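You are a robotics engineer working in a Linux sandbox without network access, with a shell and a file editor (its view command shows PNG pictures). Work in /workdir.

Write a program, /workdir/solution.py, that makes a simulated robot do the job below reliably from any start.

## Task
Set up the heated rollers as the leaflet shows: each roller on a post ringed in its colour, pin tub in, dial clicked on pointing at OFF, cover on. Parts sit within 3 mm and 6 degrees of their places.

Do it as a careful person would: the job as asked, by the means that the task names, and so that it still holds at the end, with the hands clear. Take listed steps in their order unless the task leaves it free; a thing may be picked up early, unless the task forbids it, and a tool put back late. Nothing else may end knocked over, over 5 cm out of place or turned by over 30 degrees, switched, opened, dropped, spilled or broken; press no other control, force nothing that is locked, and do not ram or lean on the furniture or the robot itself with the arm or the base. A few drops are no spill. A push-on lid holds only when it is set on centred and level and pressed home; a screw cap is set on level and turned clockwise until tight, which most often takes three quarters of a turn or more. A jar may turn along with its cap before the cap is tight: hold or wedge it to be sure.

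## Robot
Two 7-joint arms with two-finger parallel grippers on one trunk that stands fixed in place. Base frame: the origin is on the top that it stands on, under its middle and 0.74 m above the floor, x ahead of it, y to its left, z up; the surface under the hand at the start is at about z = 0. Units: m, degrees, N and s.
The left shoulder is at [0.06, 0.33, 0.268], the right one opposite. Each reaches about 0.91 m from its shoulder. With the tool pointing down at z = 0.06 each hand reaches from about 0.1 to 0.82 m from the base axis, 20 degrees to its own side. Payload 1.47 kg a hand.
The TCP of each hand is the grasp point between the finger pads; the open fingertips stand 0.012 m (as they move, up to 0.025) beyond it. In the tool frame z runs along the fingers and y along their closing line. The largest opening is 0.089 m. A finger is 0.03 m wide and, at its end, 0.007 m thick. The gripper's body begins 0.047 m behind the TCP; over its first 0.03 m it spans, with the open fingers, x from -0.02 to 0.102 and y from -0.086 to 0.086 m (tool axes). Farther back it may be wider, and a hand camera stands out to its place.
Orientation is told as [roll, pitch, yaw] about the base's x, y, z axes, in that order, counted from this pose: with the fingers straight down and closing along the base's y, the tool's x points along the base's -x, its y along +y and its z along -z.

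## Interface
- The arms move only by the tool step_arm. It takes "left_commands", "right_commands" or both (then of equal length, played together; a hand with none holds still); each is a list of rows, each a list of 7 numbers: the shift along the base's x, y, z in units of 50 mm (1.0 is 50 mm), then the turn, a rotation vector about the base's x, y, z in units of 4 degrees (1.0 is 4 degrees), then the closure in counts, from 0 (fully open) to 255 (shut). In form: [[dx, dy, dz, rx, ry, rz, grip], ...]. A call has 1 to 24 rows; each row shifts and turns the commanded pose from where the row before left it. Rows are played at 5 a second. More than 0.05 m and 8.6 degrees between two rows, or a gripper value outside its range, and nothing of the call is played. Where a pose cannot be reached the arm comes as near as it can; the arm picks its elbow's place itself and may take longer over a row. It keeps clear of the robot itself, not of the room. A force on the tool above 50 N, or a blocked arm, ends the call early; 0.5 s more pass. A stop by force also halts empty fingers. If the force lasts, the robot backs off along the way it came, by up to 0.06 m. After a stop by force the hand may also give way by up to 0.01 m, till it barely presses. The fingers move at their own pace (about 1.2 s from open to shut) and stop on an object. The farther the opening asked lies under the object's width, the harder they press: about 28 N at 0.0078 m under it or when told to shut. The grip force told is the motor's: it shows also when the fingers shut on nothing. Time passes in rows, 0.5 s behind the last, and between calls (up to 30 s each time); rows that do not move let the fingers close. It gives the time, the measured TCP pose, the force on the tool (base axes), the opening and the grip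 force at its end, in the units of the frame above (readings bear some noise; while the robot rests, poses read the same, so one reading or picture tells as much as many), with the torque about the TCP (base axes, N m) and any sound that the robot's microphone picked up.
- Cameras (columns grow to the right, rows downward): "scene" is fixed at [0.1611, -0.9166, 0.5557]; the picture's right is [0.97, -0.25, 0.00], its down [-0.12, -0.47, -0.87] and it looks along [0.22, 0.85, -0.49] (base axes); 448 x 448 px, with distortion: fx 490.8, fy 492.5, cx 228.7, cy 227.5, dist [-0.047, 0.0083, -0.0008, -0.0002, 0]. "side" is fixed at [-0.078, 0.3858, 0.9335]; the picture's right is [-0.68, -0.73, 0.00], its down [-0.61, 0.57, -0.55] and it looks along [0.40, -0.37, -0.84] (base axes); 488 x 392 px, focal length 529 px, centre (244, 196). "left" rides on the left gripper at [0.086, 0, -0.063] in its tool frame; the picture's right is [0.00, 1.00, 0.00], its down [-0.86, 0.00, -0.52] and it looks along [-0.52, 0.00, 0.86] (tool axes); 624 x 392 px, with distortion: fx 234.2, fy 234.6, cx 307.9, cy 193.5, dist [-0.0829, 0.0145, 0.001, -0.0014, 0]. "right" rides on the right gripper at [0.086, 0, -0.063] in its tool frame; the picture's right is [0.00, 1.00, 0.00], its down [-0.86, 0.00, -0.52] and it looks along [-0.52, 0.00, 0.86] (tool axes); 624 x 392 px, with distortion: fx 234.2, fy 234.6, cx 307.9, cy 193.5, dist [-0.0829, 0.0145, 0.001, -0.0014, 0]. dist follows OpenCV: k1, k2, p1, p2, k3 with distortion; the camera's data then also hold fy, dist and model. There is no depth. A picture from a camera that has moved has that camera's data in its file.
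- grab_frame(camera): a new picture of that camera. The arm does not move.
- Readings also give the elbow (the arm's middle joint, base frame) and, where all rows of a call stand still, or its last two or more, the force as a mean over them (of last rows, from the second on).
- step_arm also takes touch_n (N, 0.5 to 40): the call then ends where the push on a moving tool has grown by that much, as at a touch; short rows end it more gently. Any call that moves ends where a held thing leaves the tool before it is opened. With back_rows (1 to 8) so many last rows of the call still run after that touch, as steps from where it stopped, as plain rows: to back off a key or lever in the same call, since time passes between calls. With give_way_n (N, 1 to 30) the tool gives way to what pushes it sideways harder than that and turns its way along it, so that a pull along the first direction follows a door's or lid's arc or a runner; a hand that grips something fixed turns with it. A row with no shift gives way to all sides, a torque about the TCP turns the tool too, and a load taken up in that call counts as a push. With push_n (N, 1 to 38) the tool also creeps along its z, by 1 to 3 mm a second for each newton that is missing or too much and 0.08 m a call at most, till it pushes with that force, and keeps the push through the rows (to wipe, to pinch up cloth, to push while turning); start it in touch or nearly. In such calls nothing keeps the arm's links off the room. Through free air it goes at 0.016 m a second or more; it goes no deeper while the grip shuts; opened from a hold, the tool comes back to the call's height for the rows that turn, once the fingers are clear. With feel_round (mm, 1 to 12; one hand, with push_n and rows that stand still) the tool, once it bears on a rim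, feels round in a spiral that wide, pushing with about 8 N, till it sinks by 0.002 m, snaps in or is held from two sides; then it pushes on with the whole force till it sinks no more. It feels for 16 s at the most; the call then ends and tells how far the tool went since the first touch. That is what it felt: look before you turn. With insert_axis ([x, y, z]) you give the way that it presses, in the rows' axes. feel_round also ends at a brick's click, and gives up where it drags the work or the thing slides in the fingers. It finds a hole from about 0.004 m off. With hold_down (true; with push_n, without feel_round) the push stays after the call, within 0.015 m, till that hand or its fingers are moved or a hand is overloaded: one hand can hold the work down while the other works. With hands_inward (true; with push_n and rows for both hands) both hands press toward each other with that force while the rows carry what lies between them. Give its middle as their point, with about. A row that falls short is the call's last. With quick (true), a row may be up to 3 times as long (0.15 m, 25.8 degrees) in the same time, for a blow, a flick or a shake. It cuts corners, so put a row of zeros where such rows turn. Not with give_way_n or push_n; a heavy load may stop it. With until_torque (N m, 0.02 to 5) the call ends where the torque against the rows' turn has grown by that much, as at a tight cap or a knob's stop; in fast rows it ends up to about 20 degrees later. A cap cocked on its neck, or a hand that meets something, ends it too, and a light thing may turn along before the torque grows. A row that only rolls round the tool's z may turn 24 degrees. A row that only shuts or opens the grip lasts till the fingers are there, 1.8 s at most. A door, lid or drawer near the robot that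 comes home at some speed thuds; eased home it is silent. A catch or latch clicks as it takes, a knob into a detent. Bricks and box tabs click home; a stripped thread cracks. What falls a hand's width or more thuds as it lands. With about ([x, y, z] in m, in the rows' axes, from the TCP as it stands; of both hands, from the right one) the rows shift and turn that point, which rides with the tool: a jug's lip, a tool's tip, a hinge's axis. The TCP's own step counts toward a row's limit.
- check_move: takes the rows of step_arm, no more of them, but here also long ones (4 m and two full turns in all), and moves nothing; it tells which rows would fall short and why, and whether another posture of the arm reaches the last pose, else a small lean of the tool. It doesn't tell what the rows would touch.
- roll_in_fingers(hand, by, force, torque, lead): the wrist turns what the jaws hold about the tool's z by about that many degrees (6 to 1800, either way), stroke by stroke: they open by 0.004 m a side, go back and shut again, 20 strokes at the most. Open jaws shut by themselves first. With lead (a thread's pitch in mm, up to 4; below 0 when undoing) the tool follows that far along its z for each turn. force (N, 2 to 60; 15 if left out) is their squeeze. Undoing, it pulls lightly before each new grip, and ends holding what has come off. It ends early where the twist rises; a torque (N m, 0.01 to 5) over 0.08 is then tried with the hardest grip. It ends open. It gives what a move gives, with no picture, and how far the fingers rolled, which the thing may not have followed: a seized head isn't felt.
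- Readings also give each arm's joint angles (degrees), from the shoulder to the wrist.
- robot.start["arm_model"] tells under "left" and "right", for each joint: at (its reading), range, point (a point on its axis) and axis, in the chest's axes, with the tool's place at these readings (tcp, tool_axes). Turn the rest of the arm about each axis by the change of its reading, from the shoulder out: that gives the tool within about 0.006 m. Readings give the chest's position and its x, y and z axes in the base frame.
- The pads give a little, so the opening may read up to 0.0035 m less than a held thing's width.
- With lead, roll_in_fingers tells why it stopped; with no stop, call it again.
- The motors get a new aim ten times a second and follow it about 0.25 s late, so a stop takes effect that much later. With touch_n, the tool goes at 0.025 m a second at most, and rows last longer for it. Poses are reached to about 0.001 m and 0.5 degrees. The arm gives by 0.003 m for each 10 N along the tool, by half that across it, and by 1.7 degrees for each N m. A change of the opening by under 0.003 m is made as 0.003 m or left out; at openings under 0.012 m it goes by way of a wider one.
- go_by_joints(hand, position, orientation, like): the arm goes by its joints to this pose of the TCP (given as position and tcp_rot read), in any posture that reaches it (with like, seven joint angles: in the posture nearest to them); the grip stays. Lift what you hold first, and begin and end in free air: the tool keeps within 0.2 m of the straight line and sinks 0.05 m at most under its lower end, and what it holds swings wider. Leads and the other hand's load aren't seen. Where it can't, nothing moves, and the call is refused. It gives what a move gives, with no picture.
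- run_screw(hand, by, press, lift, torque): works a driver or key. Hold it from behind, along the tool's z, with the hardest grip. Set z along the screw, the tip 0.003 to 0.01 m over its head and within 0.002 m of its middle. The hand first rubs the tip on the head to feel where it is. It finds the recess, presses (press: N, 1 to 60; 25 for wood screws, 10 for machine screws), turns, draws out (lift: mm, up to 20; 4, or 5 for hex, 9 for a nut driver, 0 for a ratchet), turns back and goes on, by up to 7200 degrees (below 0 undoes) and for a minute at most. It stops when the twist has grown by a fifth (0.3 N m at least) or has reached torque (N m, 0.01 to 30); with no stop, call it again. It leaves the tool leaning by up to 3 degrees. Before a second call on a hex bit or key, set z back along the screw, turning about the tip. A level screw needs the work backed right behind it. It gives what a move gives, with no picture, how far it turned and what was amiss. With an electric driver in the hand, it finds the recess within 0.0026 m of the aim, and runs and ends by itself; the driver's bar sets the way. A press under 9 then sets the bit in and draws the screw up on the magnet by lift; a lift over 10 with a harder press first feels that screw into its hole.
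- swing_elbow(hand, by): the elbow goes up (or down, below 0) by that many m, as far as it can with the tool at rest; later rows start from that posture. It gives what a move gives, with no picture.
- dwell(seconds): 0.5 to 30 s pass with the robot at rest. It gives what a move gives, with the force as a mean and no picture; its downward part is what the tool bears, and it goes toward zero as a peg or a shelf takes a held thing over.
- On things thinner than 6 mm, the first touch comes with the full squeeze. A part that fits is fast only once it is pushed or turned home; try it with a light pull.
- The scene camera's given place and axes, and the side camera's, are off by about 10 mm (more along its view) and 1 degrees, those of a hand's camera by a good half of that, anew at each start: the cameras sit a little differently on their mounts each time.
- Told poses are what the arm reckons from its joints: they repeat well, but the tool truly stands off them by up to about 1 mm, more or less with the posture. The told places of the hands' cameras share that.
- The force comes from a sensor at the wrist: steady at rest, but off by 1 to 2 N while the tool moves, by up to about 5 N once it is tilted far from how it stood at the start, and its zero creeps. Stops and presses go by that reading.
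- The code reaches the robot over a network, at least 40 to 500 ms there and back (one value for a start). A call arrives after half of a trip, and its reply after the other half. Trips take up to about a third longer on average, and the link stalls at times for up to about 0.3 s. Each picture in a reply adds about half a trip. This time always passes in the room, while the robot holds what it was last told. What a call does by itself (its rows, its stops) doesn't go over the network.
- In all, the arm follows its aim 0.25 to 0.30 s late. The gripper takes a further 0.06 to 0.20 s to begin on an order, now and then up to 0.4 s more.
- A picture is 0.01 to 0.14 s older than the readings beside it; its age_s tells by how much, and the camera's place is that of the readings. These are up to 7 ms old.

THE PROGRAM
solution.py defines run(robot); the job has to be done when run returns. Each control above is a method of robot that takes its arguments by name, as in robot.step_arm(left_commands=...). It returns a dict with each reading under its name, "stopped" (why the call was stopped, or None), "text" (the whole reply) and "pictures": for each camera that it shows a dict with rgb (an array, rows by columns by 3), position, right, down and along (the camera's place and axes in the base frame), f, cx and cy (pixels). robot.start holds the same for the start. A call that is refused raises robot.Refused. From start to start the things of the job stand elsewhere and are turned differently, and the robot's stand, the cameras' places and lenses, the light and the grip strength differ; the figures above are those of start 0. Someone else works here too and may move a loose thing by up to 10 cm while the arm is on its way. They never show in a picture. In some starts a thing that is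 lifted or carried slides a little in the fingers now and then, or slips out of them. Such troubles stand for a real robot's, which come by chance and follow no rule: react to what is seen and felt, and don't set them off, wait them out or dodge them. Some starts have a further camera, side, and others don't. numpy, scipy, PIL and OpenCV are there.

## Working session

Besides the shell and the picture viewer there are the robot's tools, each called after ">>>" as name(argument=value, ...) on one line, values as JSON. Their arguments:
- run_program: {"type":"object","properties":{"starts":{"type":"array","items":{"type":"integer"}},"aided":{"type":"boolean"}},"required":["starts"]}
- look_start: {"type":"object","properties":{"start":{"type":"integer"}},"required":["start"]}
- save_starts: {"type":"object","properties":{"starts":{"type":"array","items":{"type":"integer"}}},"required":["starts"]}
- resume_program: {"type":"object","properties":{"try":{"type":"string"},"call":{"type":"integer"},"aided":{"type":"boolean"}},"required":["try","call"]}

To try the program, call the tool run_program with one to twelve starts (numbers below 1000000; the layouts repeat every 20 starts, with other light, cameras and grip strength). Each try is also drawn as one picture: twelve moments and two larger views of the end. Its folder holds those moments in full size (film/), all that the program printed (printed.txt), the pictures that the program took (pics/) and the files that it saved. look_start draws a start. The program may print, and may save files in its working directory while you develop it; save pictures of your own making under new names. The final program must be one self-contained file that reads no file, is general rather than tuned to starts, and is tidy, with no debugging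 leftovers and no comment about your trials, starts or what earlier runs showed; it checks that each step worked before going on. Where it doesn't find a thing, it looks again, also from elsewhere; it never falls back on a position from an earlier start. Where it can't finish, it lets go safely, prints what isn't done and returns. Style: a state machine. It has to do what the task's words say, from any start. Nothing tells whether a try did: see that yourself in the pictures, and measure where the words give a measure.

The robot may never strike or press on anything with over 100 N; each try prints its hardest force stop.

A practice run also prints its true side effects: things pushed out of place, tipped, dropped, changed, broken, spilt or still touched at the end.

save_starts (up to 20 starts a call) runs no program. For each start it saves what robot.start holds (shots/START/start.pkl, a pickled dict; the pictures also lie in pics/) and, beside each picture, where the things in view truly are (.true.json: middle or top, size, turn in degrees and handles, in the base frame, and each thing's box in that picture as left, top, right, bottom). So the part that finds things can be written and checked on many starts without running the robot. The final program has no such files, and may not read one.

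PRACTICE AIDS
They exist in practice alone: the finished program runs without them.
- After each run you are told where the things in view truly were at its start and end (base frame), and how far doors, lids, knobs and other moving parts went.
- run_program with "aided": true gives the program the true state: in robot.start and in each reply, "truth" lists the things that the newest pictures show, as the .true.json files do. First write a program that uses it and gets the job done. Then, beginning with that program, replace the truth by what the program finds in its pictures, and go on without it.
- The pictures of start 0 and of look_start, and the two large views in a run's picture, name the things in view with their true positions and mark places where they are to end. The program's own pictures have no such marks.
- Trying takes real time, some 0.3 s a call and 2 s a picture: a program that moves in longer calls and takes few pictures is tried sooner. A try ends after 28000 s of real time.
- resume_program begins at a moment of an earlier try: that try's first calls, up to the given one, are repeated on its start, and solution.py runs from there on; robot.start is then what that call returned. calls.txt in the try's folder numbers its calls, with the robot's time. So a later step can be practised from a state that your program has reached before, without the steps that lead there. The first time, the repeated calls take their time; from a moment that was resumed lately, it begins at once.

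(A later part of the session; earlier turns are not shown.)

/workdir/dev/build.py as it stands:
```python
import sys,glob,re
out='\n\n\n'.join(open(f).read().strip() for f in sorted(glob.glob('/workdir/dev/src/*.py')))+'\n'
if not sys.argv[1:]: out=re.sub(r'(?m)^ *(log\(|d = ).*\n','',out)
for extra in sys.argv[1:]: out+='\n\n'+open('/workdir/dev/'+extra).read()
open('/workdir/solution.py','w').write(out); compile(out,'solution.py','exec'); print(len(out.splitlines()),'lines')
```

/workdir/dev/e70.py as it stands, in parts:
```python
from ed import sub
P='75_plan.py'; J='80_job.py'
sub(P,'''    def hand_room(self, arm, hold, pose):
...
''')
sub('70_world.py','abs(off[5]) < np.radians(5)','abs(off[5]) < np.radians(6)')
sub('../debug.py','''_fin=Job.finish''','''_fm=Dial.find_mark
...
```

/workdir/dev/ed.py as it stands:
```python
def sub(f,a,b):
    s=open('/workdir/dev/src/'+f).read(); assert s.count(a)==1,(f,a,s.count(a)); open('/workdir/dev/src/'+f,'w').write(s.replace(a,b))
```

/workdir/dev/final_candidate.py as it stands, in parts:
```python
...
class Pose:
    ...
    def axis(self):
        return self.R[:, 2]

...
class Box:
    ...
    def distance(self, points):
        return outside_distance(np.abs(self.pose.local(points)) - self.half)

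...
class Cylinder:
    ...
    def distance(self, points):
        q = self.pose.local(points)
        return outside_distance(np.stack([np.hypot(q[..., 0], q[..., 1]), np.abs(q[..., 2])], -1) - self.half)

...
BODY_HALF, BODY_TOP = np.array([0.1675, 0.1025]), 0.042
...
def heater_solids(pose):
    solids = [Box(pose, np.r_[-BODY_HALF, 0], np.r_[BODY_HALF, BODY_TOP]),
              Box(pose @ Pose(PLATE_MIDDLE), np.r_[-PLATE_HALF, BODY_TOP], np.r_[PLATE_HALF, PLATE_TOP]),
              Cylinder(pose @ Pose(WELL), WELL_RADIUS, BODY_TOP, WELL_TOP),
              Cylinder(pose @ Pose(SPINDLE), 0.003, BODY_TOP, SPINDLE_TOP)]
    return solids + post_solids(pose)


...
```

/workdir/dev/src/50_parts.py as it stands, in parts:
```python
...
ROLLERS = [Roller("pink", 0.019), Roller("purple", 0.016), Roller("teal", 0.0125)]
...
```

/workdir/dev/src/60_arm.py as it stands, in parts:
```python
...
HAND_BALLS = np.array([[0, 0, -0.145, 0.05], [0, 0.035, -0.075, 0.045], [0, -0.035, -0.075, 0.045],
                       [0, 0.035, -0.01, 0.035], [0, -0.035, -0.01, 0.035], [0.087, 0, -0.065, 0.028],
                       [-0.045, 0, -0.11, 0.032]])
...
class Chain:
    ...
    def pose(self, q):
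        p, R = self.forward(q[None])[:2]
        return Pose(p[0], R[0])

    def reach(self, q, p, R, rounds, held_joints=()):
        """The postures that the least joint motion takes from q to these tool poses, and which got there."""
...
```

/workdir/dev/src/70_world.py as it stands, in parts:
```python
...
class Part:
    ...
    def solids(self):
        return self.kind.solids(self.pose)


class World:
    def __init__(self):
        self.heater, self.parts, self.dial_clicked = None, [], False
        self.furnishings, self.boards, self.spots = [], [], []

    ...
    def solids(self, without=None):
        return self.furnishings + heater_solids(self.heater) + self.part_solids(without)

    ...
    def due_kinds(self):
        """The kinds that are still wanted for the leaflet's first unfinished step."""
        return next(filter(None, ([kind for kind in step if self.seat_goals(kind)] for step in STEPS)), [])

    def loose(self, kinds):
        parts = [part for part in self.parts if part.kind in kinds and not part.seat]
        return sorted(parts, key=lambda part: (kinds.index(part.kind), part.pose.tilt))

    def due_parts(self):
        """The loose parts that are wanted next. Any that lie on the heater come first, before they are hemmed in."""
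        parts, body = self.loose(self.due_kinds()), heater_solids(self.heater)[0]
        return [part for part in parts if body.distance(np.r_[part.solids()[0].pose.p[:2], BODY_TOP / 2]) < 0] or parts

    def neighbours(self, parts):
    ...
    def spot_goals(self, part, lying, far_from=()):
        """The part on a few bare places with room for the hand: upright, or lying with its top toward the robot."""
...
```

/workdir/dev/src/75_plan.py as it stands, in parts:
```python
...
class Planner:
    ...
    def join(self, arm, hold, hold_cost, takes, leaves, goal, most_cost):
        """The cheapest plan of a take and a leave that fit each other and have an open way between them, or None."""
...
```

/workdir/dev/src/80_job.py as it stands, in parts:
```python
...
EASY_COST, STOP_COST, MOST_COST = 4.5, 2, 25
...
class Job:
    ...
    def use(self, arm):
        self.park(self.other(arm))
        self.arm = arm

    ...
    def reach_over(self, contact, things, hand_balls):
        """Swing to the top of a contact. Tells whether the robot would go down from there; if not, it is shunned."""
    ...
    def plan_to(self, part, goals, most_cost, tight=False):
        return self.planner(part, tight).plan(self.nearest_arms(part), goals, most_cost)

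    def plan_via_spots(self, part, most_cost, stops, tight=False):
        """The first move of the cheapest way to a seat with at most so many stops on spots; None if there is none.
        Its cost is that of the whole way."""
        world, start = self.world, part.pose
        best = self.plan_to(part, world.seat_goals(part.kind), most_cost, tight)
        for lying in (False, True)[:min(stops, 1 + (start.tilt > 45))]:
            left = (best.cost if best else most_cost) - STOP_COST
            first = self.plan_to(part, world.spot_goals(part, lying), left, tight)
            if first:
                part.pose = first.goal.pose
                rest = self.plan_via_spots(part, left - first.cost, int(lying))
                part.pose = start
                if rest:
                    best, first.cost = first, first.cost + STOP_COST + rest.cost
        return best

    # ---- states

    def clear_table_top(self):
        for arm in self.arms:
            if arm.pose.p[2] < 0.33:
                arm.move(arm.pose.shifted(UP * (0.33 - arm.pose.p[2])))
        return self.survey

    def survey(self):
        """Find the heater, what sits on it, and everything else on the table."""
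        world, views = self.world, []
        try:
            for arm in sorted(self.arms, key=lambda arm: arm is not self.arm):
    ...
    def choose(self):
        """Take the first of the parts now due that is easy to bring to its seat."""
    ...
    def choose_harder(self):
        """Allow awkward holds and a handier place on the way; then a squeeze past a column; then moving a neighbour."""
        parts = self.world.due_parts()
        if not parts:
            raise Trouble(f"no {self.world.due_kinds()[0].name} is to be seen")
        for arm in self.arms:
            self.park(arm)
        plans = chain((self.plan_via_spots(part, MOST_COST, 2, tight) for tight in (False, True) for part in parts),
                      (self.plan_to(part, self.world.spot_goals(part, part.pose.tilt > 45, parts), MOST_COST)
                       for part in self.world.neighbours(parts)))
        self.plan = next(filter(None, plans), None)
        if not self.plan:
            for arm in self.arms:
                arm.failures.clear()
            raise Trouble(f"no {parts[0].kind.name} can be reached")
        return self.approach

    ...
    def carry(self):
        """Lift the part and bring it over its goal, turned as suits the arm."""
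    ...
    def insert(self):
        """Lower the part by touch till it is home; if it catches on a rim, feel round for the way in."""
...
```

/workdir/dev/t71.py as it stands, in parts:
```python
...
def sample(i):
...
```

```bash
cd /workdir/dev; cat > /tmp/e2.py <<'E'
import sys; sys.path.insert(0,'/workdir/dev')
from ed import sub
sub('70_world.py','''        self.heater, self.parts, self.dial_clicked = None, [], False
''','''        self.heater, self.parts, self.hemmed_in, self.dial_clicked = None, [], [], False
''')
sub('70_world.py','''    def due_parts(self):
        """The loose parts that are wanted next. Any that lie on the heater come first, before they are hemmed in."""
        parts, body = self.loose(self.due_kinds()), heater_solids(self.heater)[0]
        return [part for part in parts if body.distance(np.r_[part.solids()[0].pose.p[:2], BODY_TOP / 2]) < 0] or parts
''','''    def is_over_heater(self, part):
        return heater_solids(self.heater)[0].distance(np.r_[part.solids()[0].pose.p[:2], BODY_TOP / 2]) < 0

    def due_parts(self):
        """The loose parts that are wanted next. Those that are hemmed in, or soon would be, come first."""
        parts = self.loose(self.due_kinds())
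        return [part for part in parts if part in self.hemmed_in or self.is_over_heater(part)] or parts
''')
sub('80_job.py','''        return best

    # ---- states
''','''        return best

    def plans_making_way(self, parts):
        """Yields moves that take a neighbour away from those of the parts that only their neighbours keep from reach."""
        world, everything, neighbours = self.world, self.world.parts, self.world.neighbours(parts)
        world.parts = [part for part in everything if part not in neighbours]
        world.hemmed_in = [part for part in parts if neighbours
                           and (world.is_over_heater(part) or self.plan_via_spots(part, MOST_COST, 2))]
        world.parts = everything
        for part in world.neighbours(world.hemmed_in) if world.hemmed_in else ():
            yield self.plan_to(part, world.spot_goals(part, part.pose.tilt > 45, world.hemmed_in), MOST_COST)

    # ---- states
''')
sub('80_job.py','''                      (self.plan_to(part, self.world.spot_goals(part, part.pose.tilt > 45, parts), MOST_COST)
                       for part in self.world.neighbours(parts)))
''','''                      self.plans_making_way(parts))
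''')
E
python /tmp/e2.py; cat > t72.py <<'E'
import sys
seed=sys.argv[1]; idx=list(map(int,sys.argv[2:]))
from t71 import *
for i in idx:
    run,job,p,name,gap=sample(i); print(i,run[-3:],p.kind.name[:4],name,'gap %.0f'%(gap*1000),p.solids()[0].pose.p.round(3),p.pose.axis[:2].round(1))
    import off; out=[]; off.log=lambda *a: out.append(' '.join(map(str,a))); t0=time.time()
    for k in range(24):
        job.inspected=True
        if job.world.due_kinds()[0] not in ROLLERS: out.append('DONE'); break
        try:
            st=job.choose()
            if st==job.choose_harder: job.choose_harder()
            pl=job.plan; out.append('%s%s%s>%s'%('*'*(pl.part is p),pl.part.kind.name[:4],'(END)'*(pl.width!=pl.part.kind.width),'seat' if pl.goal.seat else 'spot')); job.use(pl.arm)
            if not job.reach_over(pl.contact,job.world.solids(),HAND_BALLS): continue
            job.carry()
        except Trouble as t:
            out.append('TROUBLE %s'%t); break
        pl.part.seat,pl.part.pose=pl.goal.seat,pl.goal.pose
    print('    ',' '.join(out),'%.0fs'%(time.time()-t0),flush=True)
E
(OMP_NUM_THREADS=1 timeout 560 python t72.py 1 0 16 17 18 25 26 28 31 36 37 15 8 > /tmp/a1.txt 2>&1 &) ; OMP_NUM_THREADS=1 timeout 560 python t72.py 2 6 7 17 30 31 32 1 2 12 19 > /tmp/a2.txt 2>&1; sleep 15; cat /tmp/a1.txt /tmp/a2.txt
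```

```text
0 507 purp heater gap 4 [0.133 0.029 0.016] [-0.  1.]
     TROUBLE no purple roller can be reached 15s
16 507 teal heater gap 4 [0.135 0.177 0.012] [-0.1  1. ]
     TROUBLE no teal roller can be reached 6s
17 525 teal cover gap 12 [ 0.28  -0.555  0.02 ] [0.1 1. ]
     dial>spot TROUBLE no teal roller can be reached 19s
18 515 teal heater gap 16 [ 0.497 -0.095  0.012] [-0. -1.]
     TROUBLE no teal roller can be reached 4s
25 515 teal heater gap 5 [ 0.481 -0.012  0.012] [-0. -1.]
     TROUBLE no teal roller can be reached 4s
26 504 pink heater gap 1 [ 0.089 -0.05   0.019] [-0.  1.]
     TROUBLE no pink roller can be reached 5s
28 512 purp heater gap 10 [ 0.474 -0.061  0.016] [0.1 1. ]
     pink>spot pink>spot *purp(END)>spot *purp>spot *purp>seat pink>seat pink>seat DONE 98s
31 515 purp heater gap 4 [ 0.421 -0.187  0.016] [1. 0.]
     pink>spot *purp(END)>spot *purp>seat pink>seat DONE 72s
36 510 purp heater gap 11 [ 0.42  -0.133  0.016] [ 0.1 -1. ]
     TROUBLE no purple roller can be reached 5s
37 510 teal heater gap 8 [ 0.414 -0.031  0.012] [ 0.1 -1. ]
     TROUBLE no teal roller can be reached 4s
15 513 purp heater gap 2 [ 0.472 -0.154  0.016] [-0.1  1. ]
     TROUBLE no purple roller can be reached 3s
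8 510 pink cover gap 20 [ 0.481 -0.334  0.019] [-0. -1.]
     TROUBLE no pink roller can be reached 7s
6 504 teal heater gap 7 [ 0.089 -0.178  0.012] [-0.2  1. ]
     TROUBLE no teal roller can be reached 6s
7 514 purp heater gap 13 [0.114 0.042 0.016] [0.2 1. ]
     TROUBLE no purple roller can be reached 6s
17 512 teal heater gap 9 [ 0.229 -0.308  0.012] [1.  0.1]
     pin >spot TROUBLE no teal roller can be reached 35s
30 518 purp heater gap 6 [ 0.309 -0.112  0.016] [ 1.  -0.2]
     pin >spot pink>spot pink>spot pink>spot TROUBLE no purple roller can be reached 41s
31 514 purp heater gap 13 [ 0.367 -0.084  0.016] [-0. -1.]
     pink>spot *purp(END)>spot *purp>seat pink>seat DONE 72s
32 510 pink bin2 gap 9 [ 0.209 -0.567  0.027] [-1.  -0.1]
     dial>spot TROUBLE no pink roller can be reached 34s
1 503 purp bin1 gap 19 [0.183 0.407 0.016] [-0.2 -1. ]
     TROUBLE no purple roller can be reached 5s
2 507 purp cover gap 9 [ 0.518 -0.274  0.016] [-0.1 -1. ]
     TROUBLE no purple roller can be reached 23s
12 507 teal cover gap 12 [ 0.383 -0.157  0.012] [-1.   0.1]
     TROUBLE no teal roller can be reached 12s
19 510 teal heater gap 17 [ 0.423 -0.28   0.012] [-0.1 -1. ]
     TROUBLE no teal roller can be reached 5s
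```

```bash
cd /workdir/dev; python build.py debug.py; wc -l ../runs/030_start2028/calls.txt; cat ../runs/030_start2028/printed.txt; head -3 ../runs/030_start2028/calls.txt; awk '{print $4}' ../runs/030_start2028/calls.txt | cut -c1-2 | tr -d '\n' | sed 's/st/s/g; s/gr/G/g; s/go/j/g; s/ch/c/g' | fold -w 100 | cat -n
```

```text
2464 lines
1036 ../runs/030_start2028/calls.txt
carry: the left arm was stopped on its way (stopped (left hand): the held thing left the tool; the commanded pose is now the measured one)
choose_harder: no purple roller can be reached
choose_harder: no purple roller can be reached
choose_harder: no purple roller can be reached
choose_harder: no purple roller can be reached
choose_harder: no purple roller can be reached
choose_harder: no purple roller can be reached
choose_harder: no purple roller can be reached
choose_harder: no purple roller can be reached
choose_harder: no purple roller can be reached
choose_harder: no purple roller can be reached
choose_harder: no purple roller can be reached
choose_harder: no purple roller can be reached
choose_harder: no purple roller can be reached
choose_harder: no purple roller can be reached
Not done: purple roller, pin tub, dial, cover
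1 0.8 s step_arm
2 3.6 s go_by_joints
3 5.6 s go_by_joints
     1	sjjsGjsGjsGjsGjsGjsGjsGjsGjsGjjsGjsGjsGjsGjsGjsGjsGjsGjsGsjcssGsssssjcssGssGssssssssGjjsjjcssGsssssj
     2	cssGssGssssssssGjsjcssGsssssjcssGssGssssssssGsjcssGsssssjcssGssGsssssssGsjcssGsssssjcssGssGssssssssG
     3	jsGjsGsjcssGsssssjcssGssGssssssssGsjcssGsssssjsssjsGjsGjsGjsGjsGjsGjsGjsGjsGjjsGjsGjsGjsGjjsGjsGsjcs
     4	sGsssssjcssGssGssssssssGsjcssGsssssjcssGssGssssssssGsjcssGsssssjcssGssGssssssssGjjjsjjcssGsssssjcssG
     5	ssssssjcssGsssssjjcssGssGssssssssGjsjsGjsGjsGjsGjsGjsGjsGjsGjsGjjsGjsGjsGjsGjsGjjsjsGjsGjsGjsGjsGjsG
     6	jsGjsGjsGjjsGjsGjsGjsGjjsGjsjsGjsGjsGjsGjsGjsGjsGjsGjsGjjsGjsGjsGjsGjjsGjjsjsGjsGjsGjsGjsGjsGjsGjsGj
     7	sGjjsGjsGjsGjsGjjsGjjsjsGjsGjsGjsGjsGjsGjsGjsGjsGjjsGjsGjsGjsGjjsGjjsjsGjsGjsGjsGjsGjsGjsGjsGjsGjjsG
     8	jsGjsGjsGjjsGjjsjsGjsGjsGjsGjsGjsGjsGjsGjsGjjsGjsGjsGjsGjjsGjjsjsGjsGjsGjsGjsGjsGjsGjsGjsGjjsGjsGjsG
     9	jsGjjsGjjsjsGjsGjsGjsGjsGjjsGjsGjsGjsGjjsGjsGjsGjsGjjsGjsjsGjsGjsGjsGjsGjsGjsGjsGjsGjjsGjsGjsGjsGjsj
    10	sGjsGjsGjsGjsGjsGjsGjsGjsGjjsGjsGjsGjsGjsGjjsjsGjsGjsGjsGjsGjsGjsGjsGjsGjjsGjsGjsGjsGjjsGjsjsGjsGjsG
    11	jsGjsGjsGjsGjsGjsGjjsGjsGjsGjsGjjsGj
```

>>> resume_program(try="030_start2028", call=436, aided=true)

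```text
start 2028: the program crashed; ended at 1127 s after 243 calls; force stops 0; side effects: none; picture: runs/031_start2028/film.png
truly, at the start (base frame, m): roller heater middle [0.338, -0.185, 0.051], turned -88.0 degrees; pink hair roller middle [0.403, 0.257, 0.042], turned 5.0 degrees; pink hair roller middle [0.358, 0.102, 0.042], turned 1.0 degrees; pink hair roller middle [0.283, 0.251, 0.042], turned 75.0 degrees; purple hair roller middle [0.496, 0.199, 0.016], turned -100.0 degrees; purple hair roller middle [0.424, 0.085, 0.042], turned -128.0 degrees; purple hair roller middle [0.191, 0.197, 0.016], turned 90.0 degrees; purple hair roller middle [0.2, 0.089, 0.034], turned -175.0 degrees; teal hair roller middle [0.438, 0.135, 0.042], turned 5.0 degrees; teal hair roller middle [0.34, 0.25, 0.042], turned -90.0 degrees; teal hair roller middle [0.354, 0.053, 0.042], turned 144.0 degrees; teal hair roller middle [0.356, 0.173, 0.042], turned -36.0 degrees; pin tub middle [0.24, -0.476, 0.033], turned -78.0 degrees; roller cover middle [0.399, -0.501, 0.065], turned -90.0 degrees; heat dial middle [0.241, -0.557, 0.017], turned 18.0 degrees; roller set leaflet middle [0.61, -0.175, 0.133], turned -90.0 degrees
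truly, at the end (base frame, m): roller heater middle [0.338, -0.185, 0.051], turned -88.0 degrees; pink hair roller middle [0.39, -0.071, 0.084], turned -7.0 degrees; pink hair roller middle [0.395, -0.211, 0.084], turned 13.0 degrees; pink hair roller middle [0.392, -0.14, 0.084], turned -7.0 degrees; purple hair roller middle [0.597, 0.071, 0.016], turned 101.0 degrees; purple hair roller middle [0.334, -0.115, 0.084], turned -142.0 degrees; purple hair roller middle [0.337, -0.227, 0.084], turned 0.0 degrees; purple hair roller middle [0.331, -0.059, 0.084], turned 155.0 degrees; teal hair roller middle [0.276, -0.062, 0.084], turned 1.0 degrees; teal hair roller middle [0.278, -0.117, 0.084], turned -100.0 degrees; teal hair roller middle [0.281, -0.229, 0.084], turned 161.0 degrees; teal hair roller middle [0.279, -0.173, 0.084], turned -40.0 degrees; pin tub middle [0.24, -0.476, 0.033], turned -78.0 degrees; roller cover middle [0.399, -0.501, 0.065], turned -90.0 degrees; heat dial middle [0.241, -0.557, 0.017], turned 18.0 degrees; pink t-shirt middle [0.388, 0.431, 0.048], its own corners (two of the hem, then the upper outer ends) [[0.38, 0.525, 0.008], [0.407, 0.421, 0.006], [0.259, 0.511, 0.016], [0.448, 0.5, 0.005]], the middle of its top edge [0.355, 0.32, 0.008], 12% lying open
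survey: the pictures of the heater do not agree
survey: the pictures of the heater do not agree
survey: the pictures of the heater do not agree
survey: the pictures of the heater do not agree
survey: the pictures of the heater do not agree
survey: the pictures of the heater do not agree
survey: the pictures of the heater do not agree
survey: the pictures of the heater do not agree
survey: the pictures of the heater do not agree
survey: the pictures of the heater do not agree
survey: the pictures of the heater do not agree
survey: the pictures of the heater do not agree
survey: the pictures of the heater do not agree
survey: the pictures of the heater do not agree
survey: the pictures of the heater do not agree
Not done: pink roller, pink roller, pink roller, purple roller, purple roller, purple roller, purple roller, teal roller, teal roller, teal roller, teal roller, pin tub, dial, cover
Traceback (most recent call last):
  File "solution.py", line 2391, in run
    try: _run(Spy(robot))
         ~~~~^^^^^^^^^^^^
  File "solution.py", line 2352, in run
    Job(robot).run()
    ~~~~~~~~~~~~~~^^
  File "solution.py", line 1907, in run
    self.finish()
    ~~~~~~~~~~~^^
  File "solution.py", line 2442, in finish
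    if np.linalg.norm(h.p-self.world.heater.p)<0.003 and degrees_between(h.R[:,0],self.world.heater.R[:,0])<1: h=Pose(h.p,self.world.heater.R)
                          ^^^^^^^^^^^^^^^^^^^
AttributeError: 'NoneType' object has no attribute 'p'
```

>>> run_program(starts=[2028], aided=true)

```text
start 2028: the program ran to its end; ended at 1061 s after 677 calls; force stops 0; side effects: none; picture: runs/032_start2028/film.png
truly, at the start (base frame, m): roller heater middle [0.338, -0.185, 0.051], turned -88.0 degrees; pink hair roller middle [0.403, 0.257, 0.042], turned 5.0 degrees; pink hair roller middle [0.358, 0.102, 0.042], turned 1.0 degrees; pink hair roller middle [0.283, 0.251, 0.042], turned 75.0 degrees; purple hair roller middle [0.496, 0.199, 0.016], turned -100.0 degrees; purple hair roller middle [0.424, 0.085, 0.042], turned -128.0 degrees; purple hair roller middle [0.191, 0.197, 0.016], turned 90.0 degrees; purple hair roller middle [0.2, 0.089, 0.034], turned -175.0 degrees; teal hair roller middle [0.438, 0.135, 0.042], turned 5.0 degrees; teal hair roller middle [0.34, 0.25, 0.042], turned -90.0 degrees; teal hair roller middle [0.354, 0.053, 0.042], turned 144.0 degrees; teal hair roller middle [0.356, 0.173, 0.042], turned -36.0 degrees; pin tub middle [0.24, -0.476, 0.033], turned -78.0 degrees; roller cover middle [0.399, -0.501, 0.065], turned -90.0 degrees; heat dial middle [0.241, -0.557, 0.017], turned 18.0 degrees; roller set leaflet middle [0.61, -0.175, 0.133], turned -90.0 degrees
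truly, at the end (base frame, m): roller heater middle [0.338, -0.185, 0.051], turned -88.0 degrees; pink hair roller middle [0.39, -0.071, 0.084], turned 3.0 degrees; pink hair roller middle [0.395, -0.211, 0.084], turned 29.0 degrees; pink hair roller middle [0.392, -0.142, 0.084], turned 80.0 degrees; purple hair roller middle [0.338, -0.228, 0.084], turned -127.0 degrees; purple hair roller middle [0.334, -0.116, 0.084], turned -142.0 degrees; purple hair roller middle [0.335, -0.171, 0.084], turned -81.0 degrees; purple hair roller middle [0.331, -0.06, 0.084], turned 173.0 degrees; teal hair roller middle [0.275, -0.062, 0.084], turned 4.0 degrees; teal hair roller middle [0.279, -0.174, 0.084], turned -98.0 degrees; teal hair roller middle [0.282, -0.23, 0.084], turned 157.0 degrees; teal hair roller middle [0.277, -0.118, 0.084], turned -96.0 degrees; pin tub middle [0.395, -0.306, 0.067], turned -48.0 degrees; roller cover middle [0.337, -0.144, 0.099], turned -88.0 degrees; heat dial middle [0.293, -0.311, 0.051], turned -89.0 degrees; pink t-shirt middle [0.388, 0.431, 0.048], its own corners (two of the hem, then the upper outer ends) [[0.38, 0.525, 0.008], [0.407, 0.421, 0.006], [0.259, 0.511, 0.016], [0.448, 0.5, 0.005]], the middle of its top edge [0.355, 0.32, 0.008], 12% lying open
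carry: the right arm was stopped on its way (stopped (right hand): the held thing left the tool; the commanded pose is now the measured one)
inspect: something does not sit right on the heater
The heated rollers are set up.
```

```bash
cd /workdir/dev; grep -E "PLAN|TROUBLE|END|FOUND" ../runs/032_start2028/log.txt | cut -c1-260
```

```text
[85] FOUND [('pink', [0.284, 0.252, 0.008], 0, np.True_), ('pink', [0.404, 0.258, 0.008], 0, np.True_), ('pink', [0.358, 0.103, 0.008], 0, np.True_), ('purp', [0.201, 0.09, 0.0], 0, np.True_), ('purp', [0.424, 0.086, 0.008], 0, np.True_), ('purp', [0.226, 0.19
[85] PLAN pink roller [0.4036 0.2576 0.0081] tilt 0 left phi 0 cost 0.4 seat  [ 12. -23.  -0. 140.   0.  63. -52.]
[151] PLAN pink roller [0.2836 0.2517 0.0081] tilt 0 right phi 0 cost 0.6 seat  [ 69.  31.   0.  75.   0.  74. 103.]
[196] PLAN pink roller [0.3584 0.103  0.0081] tilt 0 left phi 0 cost 0.6 seat  [ 37. -18.  -0. 136.   0.  62. -33.]
[234] PLAN purple roller [0.2006 0.0902 0.0001] tilt 0 left phi 0 cost 1.0 seat  [ 60. -39.  -0. 151.   0.  68. -62.]
[271] PLAN purple roller [0.4245 0.086  0.0081] tilt 0 left phi 0 cost 0.4 seat  [ 34.  -6.  -0. 124.   0.  62. -85.]
[317] PLAN teal roller [0.4385 0.1362 0.0081] tilt 0 left phi 0 cost 0.6 seat  [  27.   -8.   -0.  126.    0.   62. -150.]
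[359] PLAN purple roller [0.4621 0.205  0.016 ] tilt 90 left phi 75 cost 4.4 seat  [16. 16. -0. 96.  2. 83.  5.]
[400] PLAN teal roller [0.3567 0.1739 0.0081] tilt 0 left phi 0 cost 0.8 seat  [ 28. -26.  -0. 142.   0.  64. 151.]
[437] PLAN teal roller [0.3407 0.2505 0.0081] tilt 0 left phi 0 cost 0.8 seat  [ 16. -36.  -0. 149.   0.  67.  44.]
[475] PLAN teal roller [0.3544 0.054  0.0081] tilt 0 left phi 0 cost 0.5 seat  [ 43. -12.  -0. 130.   0.  62.  63.]
[518] PLAN purple roller [0.2264 0.1979 0.016 ] tilt 90 right phi 90 cost 9.7 (array([0.424, 0.18 , 0.024]), 90)  [  21.    4.   52.  120.    2.   44. -108.]
[567] TROUBLE the right arm was stopped on its way (stopped (right hand): the held thing left the tool; the commanded pose is now the measured one)
[623] FOUND [('purp', [0.299, 0.245, 0.024], 90, False), ('pin ', [0.24, -0.474, 0.008], 0, np.True_), ('dial', [0.242, -0.554, 0.008], 0, np.True_), ('cove', [0.399, -0.499, 0.008], 0, True)]
[649] PLAN purple roller [0.2999 0.2447 0.024 ] tilt 90 left phi 60 cost 7.4 (array([0.39 , 0.18 , 0.008]), 0)  [ 18.   0.   1. 117.  -1.  96.  27.]
[690] PLAN purple roller [0.39  0.18  0.008] tilt 0 left phi 0 cost 0.5 seat  [ 24. -20.  -0. 138.  -0.  63. 144.]
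[724] PLAN pin tub [ 0.2403 -0.4736  0.008 ] tilt 0 right phi 15 cost 1.2 seat  [-31. -36.   0. 150.  -7.  79. 153.]
[798] TROUBLE something does not sit right on the heater
[857] FOUND [('pin ', [0.392, -0.311, 0.05], 23, np.True_), ('dial', [0.242, -0.554, 0.008], 0, np.True_), ('cove', [0.399, -0.499, 0.008], 0, True)]
[857] PLAN pin tub [ 0.392  -0.311   0.0501] tilt 23 right phi 0 cost 0.3 seat  [ 16. -11.   1. 131. -16.  76. -40.]
[922] PLAN dial [ 0.2417 -0.554   0.0079] tilt 0 right phi 15 cost 3.8 seat  [-41. -27.   0. 149. -14.  66. 127.]
[1000] PLAN cover [ 0.3993 -0.4993  0.008 ] tilt 0 right phi 0 cost 0.2 seat  [-27. -19.  -0. 129.   0.  70.  63.]
[1060] END pink 0.8/0/0 | pink 1.7/0/0 | pink 0.7/0/0 | purp 1.3/0/0 | purp 1.6/0/0 | purp 0.6/0/0 | purp 1.5/0/0 | teal 1.1/0/0 | teal 1.2/0/0 | teal 1.3/0/0 | teal 1.3/0/0 | pin  0.3/0/0 | dial 1.1/0/-1 | cove 1.7/0/0 clicked True troubles 2
```

```bash
cd /workdir/dev; W=230 ./lg 032_start2028 724 800 'zzz'
```

```text
[724] LOOK 81 left look
[724] seated? purple roller sup 0.86 [35] True [-0.2856 -0.1544  0.1773] [ -0.001    0.001  -93.5974]
[724] STATE choose s100
[724] PLAN pin tub [ 0.2403 -0.4736  0.008 ] tilt 0 right phi 15 cost 1.2 seat  [-31. -36.   0. 150.  -7.  79. 153.]
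[724] STATE approach s101
[728]   go_b l 0  [0.3354, -0.1699, 0.2572] [0.1, -1.0, -132.8] F [0.5, -0.3, -0.2] w 0.042 [59, 18, 2, 88, 0, 73, 108]  {'like_off': 0.3}
[730]   go_b l 0  [0.5162, 0.2398, 0.3299] [0.0, 0.0, -66.6] F [0.3, -0.4, 0.0] w 0.042 [15, -3, -4, 103, 0, 80, 125]  {'like_off': 5.2}
[733]   go_b l 0  [0.3308, 0.5493, 0.3598] [0.3, -0.1, -0.1] F [0.2, -0.4, 0.3] w 0.042 [-39, -25, 0, 119, 0, 85, 141]  {'like_off': 0.3}
[734]   step r 1  [0.3303, -0.5497, 0.3597] [-0.2, 0.0, 89.9] F [-0.2, 0.2, -0.1] w 0.0585   
[737]   go_b r 0  [0.2442, -0.4733, 0.2094] [-0.1, 14.9, -1.7] F [-0.5, -0.2, -0.8] w 0.0585 [-32, -36, 1, 151, -7, 79, 153]  {'like_off': 0.7}
[739]   step r 4  [0.243, -0.4736, 0.1084] [0.2, 15.3, -2.2] F [-0.3, -0.1, -1.1] w 0.0585   
[740] LOOK 82 right look
[740] refit sup 0.54 [61] [ 0.1708 -0.5382  0.0233] [ 0.014   0.002  -0.0593] ev 1.4
[740] STATE grasp s102
[741]   step r 1  [0.2436, -0.475, 0.1089] [0.1, 15.1, -2.2] F [-0.4, -0.1, -0.5] w 0.0585   
[744]   step r 13 {'touch_n': 4} [0.244, -0.473, 0.0599] [-0.3, 15.0, -1.8] F [-0.7, -0.3, -0.5] w 0.0585   
[746]   step r 1  [0.2438, -0.4729, 0.0599] [-0.3, 15.0, -1.8] F [-0.4, 0.0, 0.1] w 0.0465   
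[746] STATE carry s103
[747]   step r 5  [0.2434, -0.472, 0.1097] [-0.3, 15.0, -1.8] F [-0.6, -0.3, -1.1] w 0.0465   
[749]   step r 4  [0.2436, -0.4733, 0.2085] [-0.3, 15.0, -1.7] F [-0.4, -0.1, -0.9] w 0.0465   
[751]   go_b r 0  [0.3994, -0.3025, 0.2097] [0.1, 15.1, 47.2] F [0.1, -0.4, -1.0] w 0.0465 [8, -14, 2, 133, -9, 73, 146]  {'like_off': 1.5}
[751] STATE align s104
[752]   step r 2  [0.3976, -0.304, 0.1792] [0.1, 15.1, 47.2] F [0.0, 0.0, -1.1] w 0.0465   
[753] LOOK 83 right look
[753] hold [33] [46] [-0.4  1.   1.4] [ 14.1 -14.1  -0. ]
[753] TRUEHOLD pin  before [ 0.5 -0.3 -0.3] after [ 6.5 -1.3  1. ] tilt true 0 before 0 after 20 
[753] STATE carry s105
[756]   step r 5  [0.3977, -0.3038, 0.2297] [0.1, 15.1, 47.2] F [0.2, -0.4, -0.8] w 0.0465   
[758]   go_b r 0  [0.4003, -0.3005, 0.2075] [-0.1, 34.9, 62.1] F [0.9, -1.0, -0.5] w 0.0465 [12, -3, 9, 126, -22, 85, 145]  {'like_off': 8.4}
[758] STATE align s106
[759]   step r 2  [0.3995, -0.3009, 0.1797] [0.0, 35.1, 62.6] F [1.0, -0.7, -0.6] w 0.0465   
[760] LOOK 84 right look
[760] hold [25] [44] [ 0.8 -0.3  0.3] [-0. -0. -0.]
[760] TRUEHOLD pin  before [ 6.1 -1.2  0.7] after [ 6.3 -0.4  0.5] tilt true 20 before 0 after 0 SLIDE
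[760] heater sup 0.97 [76] [-1.1165  1.2341  0.2648] [ 0.0054  0.0038 -0.0035]
[764]   step r 5  [0.3986, -0.2987, 0.113] [-0.1, 34.8, 61.9] F [1.1, -1.1, -0.5] w 0.0465   
[764] LOOK 85 right look
[764] hold [30] [43] [-0.5  0.3  0.1] [-0.1  0.  -0. ]
[764] TRUEHOLD pin  before [6.7 0.3 1.5] after [ 6.7 -0.3  1.4] tilt true 20 before 0 after 0 SLIDE
[764] heater sup 0.87 [68] [-0.367   0.2529  0.1808] [ 0.0099  0.0019 -0.0058]
[766]   step r 1  [0.3989, -0.2996, 0.1112] [0.2, 35.2, 62.7] F [1.0, -1.0, -0.6] w 0.0465   
[766] STATE insert s107
[769]   step r 11 {'touch_n': 12} [0.4003, -0.2967, 0.0989] [0.1, 34.7, 62.1] F [0.5, 0.9, 7.4] w 0.0465   
[770]   step r 1  [0.4002, -0.2958, 0.0989] [0.3, 34.6, 62.2] F [2.0, -1.9, 0.6] w 0.0465   
[770] height 0.004957456896866844
[770] STATE release s108
[771]   step r 1  [0.4002, -0.2957, 0.0989] [0.2, 34.6, 62.2] F [0.7, -1.0, 0.2] w 0.0577   
[772]   step r 5  [0.4005, -0.2957, 0.1492] [0.2, 34.5, 62.2] F [0.8, -1.0, -0.3] w 0.0577   
[774]   step r 2  [0.4003, -0.296, 0.1824] [0.2, 34.6, 62.2] F [0.8, -0.9, 0.0] w 0.0577   
[774] LOOK 86 right look
[774] seated? pin tub sup 0.25 [3] False [0.315  0.3062 0.0012] [-0.0004  0.001  41.8851]
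[774] STATE inspect s109
[777]   go_b r 0  [0.3185, 0.0074, 0.3685] [1.6, 23.3, -179.1] F [0.5, 0.7, 1.1] w 0.0577 [61, -19, 2, 118, -22, 72, 67]  {'like_off': 2.8}
[778] LOOK 87 right look
[786]   go_b r 0  [0.3287, -0.1943, 0.2437] [3.8, 17.8, -14.7] F [-0.7, 0.1, -0.4] w 0.0577 [17, -23, 0, 136, 13, 81, -151]  {'like_off': 0.4}
[787] LOOK 88 right look
[789]   go_b r 0  [0.3592, -0.1715, 0.2424] [-7.5, 19.3, -63.2] F [-1.3, 0.1, -0.5] w 0.0577 [16, -18, 0, 133, 18, 77, -108]  {'like_off': 0.2}
[790] LOOK 89 right look
[792]   go_b r 0  [0.3498, -0.2054, 0.2426] [-7.4, 19.4, -153.3] F [-0.6, 0.9, 0.6] w 0.0577 [17, -47, 0, 159, 13, 52, -18]  {'like_off': 0.3}
[793] LOOK 90 right look
[797]   go_b r 0  [0.3274, -0.1923, 0.2437] [-3.8, 18.1, 102.9] F [0.7, -0.3, 0.6] w 0.0577 [37, -31, 2, 144, -17, 73, 122]  {'like_off': 3.0}
[798] LOOK 91 right look
[798] heater [ 0.3382 -0.1841 -0.0001] [ 0.0386 -0.9993] 0.9625984251968503 [ 0.0028 -0.0014 -0.0004  0.0052  0.0066  0.0013]
[798] seated? pink roller sup 0.88 [35 10 37 37 15] True [ 0.0467 -0.303   0.142 ] [  -0.0005    0.0081 -177.9558]
[798] seated? pink roller sup 0.78 [36 35 36 35  5] True [0.2466 0.0893 0.1092] [  -0.0068    0.0081 -104.6457]
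[798] seated? pink roller sup 0.91 [35 35 36 40 36] True [-0.2546  0.7179  0.1759] [ -0.0048  -0.0077 111.6138]
[798] seated? purple roller sup 0.77 [36 35 37 35 34] True [ 0.0598 -0.4429 -0.5488] [  -0.0022    0.004  -126.3099]
[798] seated? purple roller sup 0.90 [35 36 36 35 35] True [ 0.4756 -0.1653  0.1707] [  -0.0102    0.0149 -115.769 ]
[798] seated? purple roller sup 1.00 [34 36 35 36 39] True [ 0.3235 -0.1134 -0.0589] [-0.0048 -0.0046 83.1785]
[798] seated? purple roller sup 0.89 [35 36 37 36 36] True [0.0167 0.4643 0.1551] [-0.0028 -0.0006 17.9081]
[798] seated? teal roller sup 0.97 [34 36 30 35 36] True [ 0.1166  0.1166 -0.3499] [  -0.0008    0.0035 -157.7001]
[798] seated? teal roller sup 0.98 [35 35 36 35 34] True [ 0.0359  0.2384 -0.2994] [  -0.0036    0.0104 -145.6133]
[798] seated? teal roller sup 0.89 [27 36 36 33 35] True [-0.3601  0.0088 -0.0536] [ -0.0072   0.0043 -66.2056]
[798] seated? teal roller sup 0.82 [35 43 35 31 21] True [ 0.0286 -0.2022  0.0521] [ -0.0084   0.0029 -42.6526]
[798] seated? pin tub sup 0.82 [13  0 13 12 11] True [ 4.923   7.6647 -1.2781] [-0.0131  0.0231 54.6493]
[798] TROUBLE something does not sit right on the heater
[798] STATE recover s110
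```

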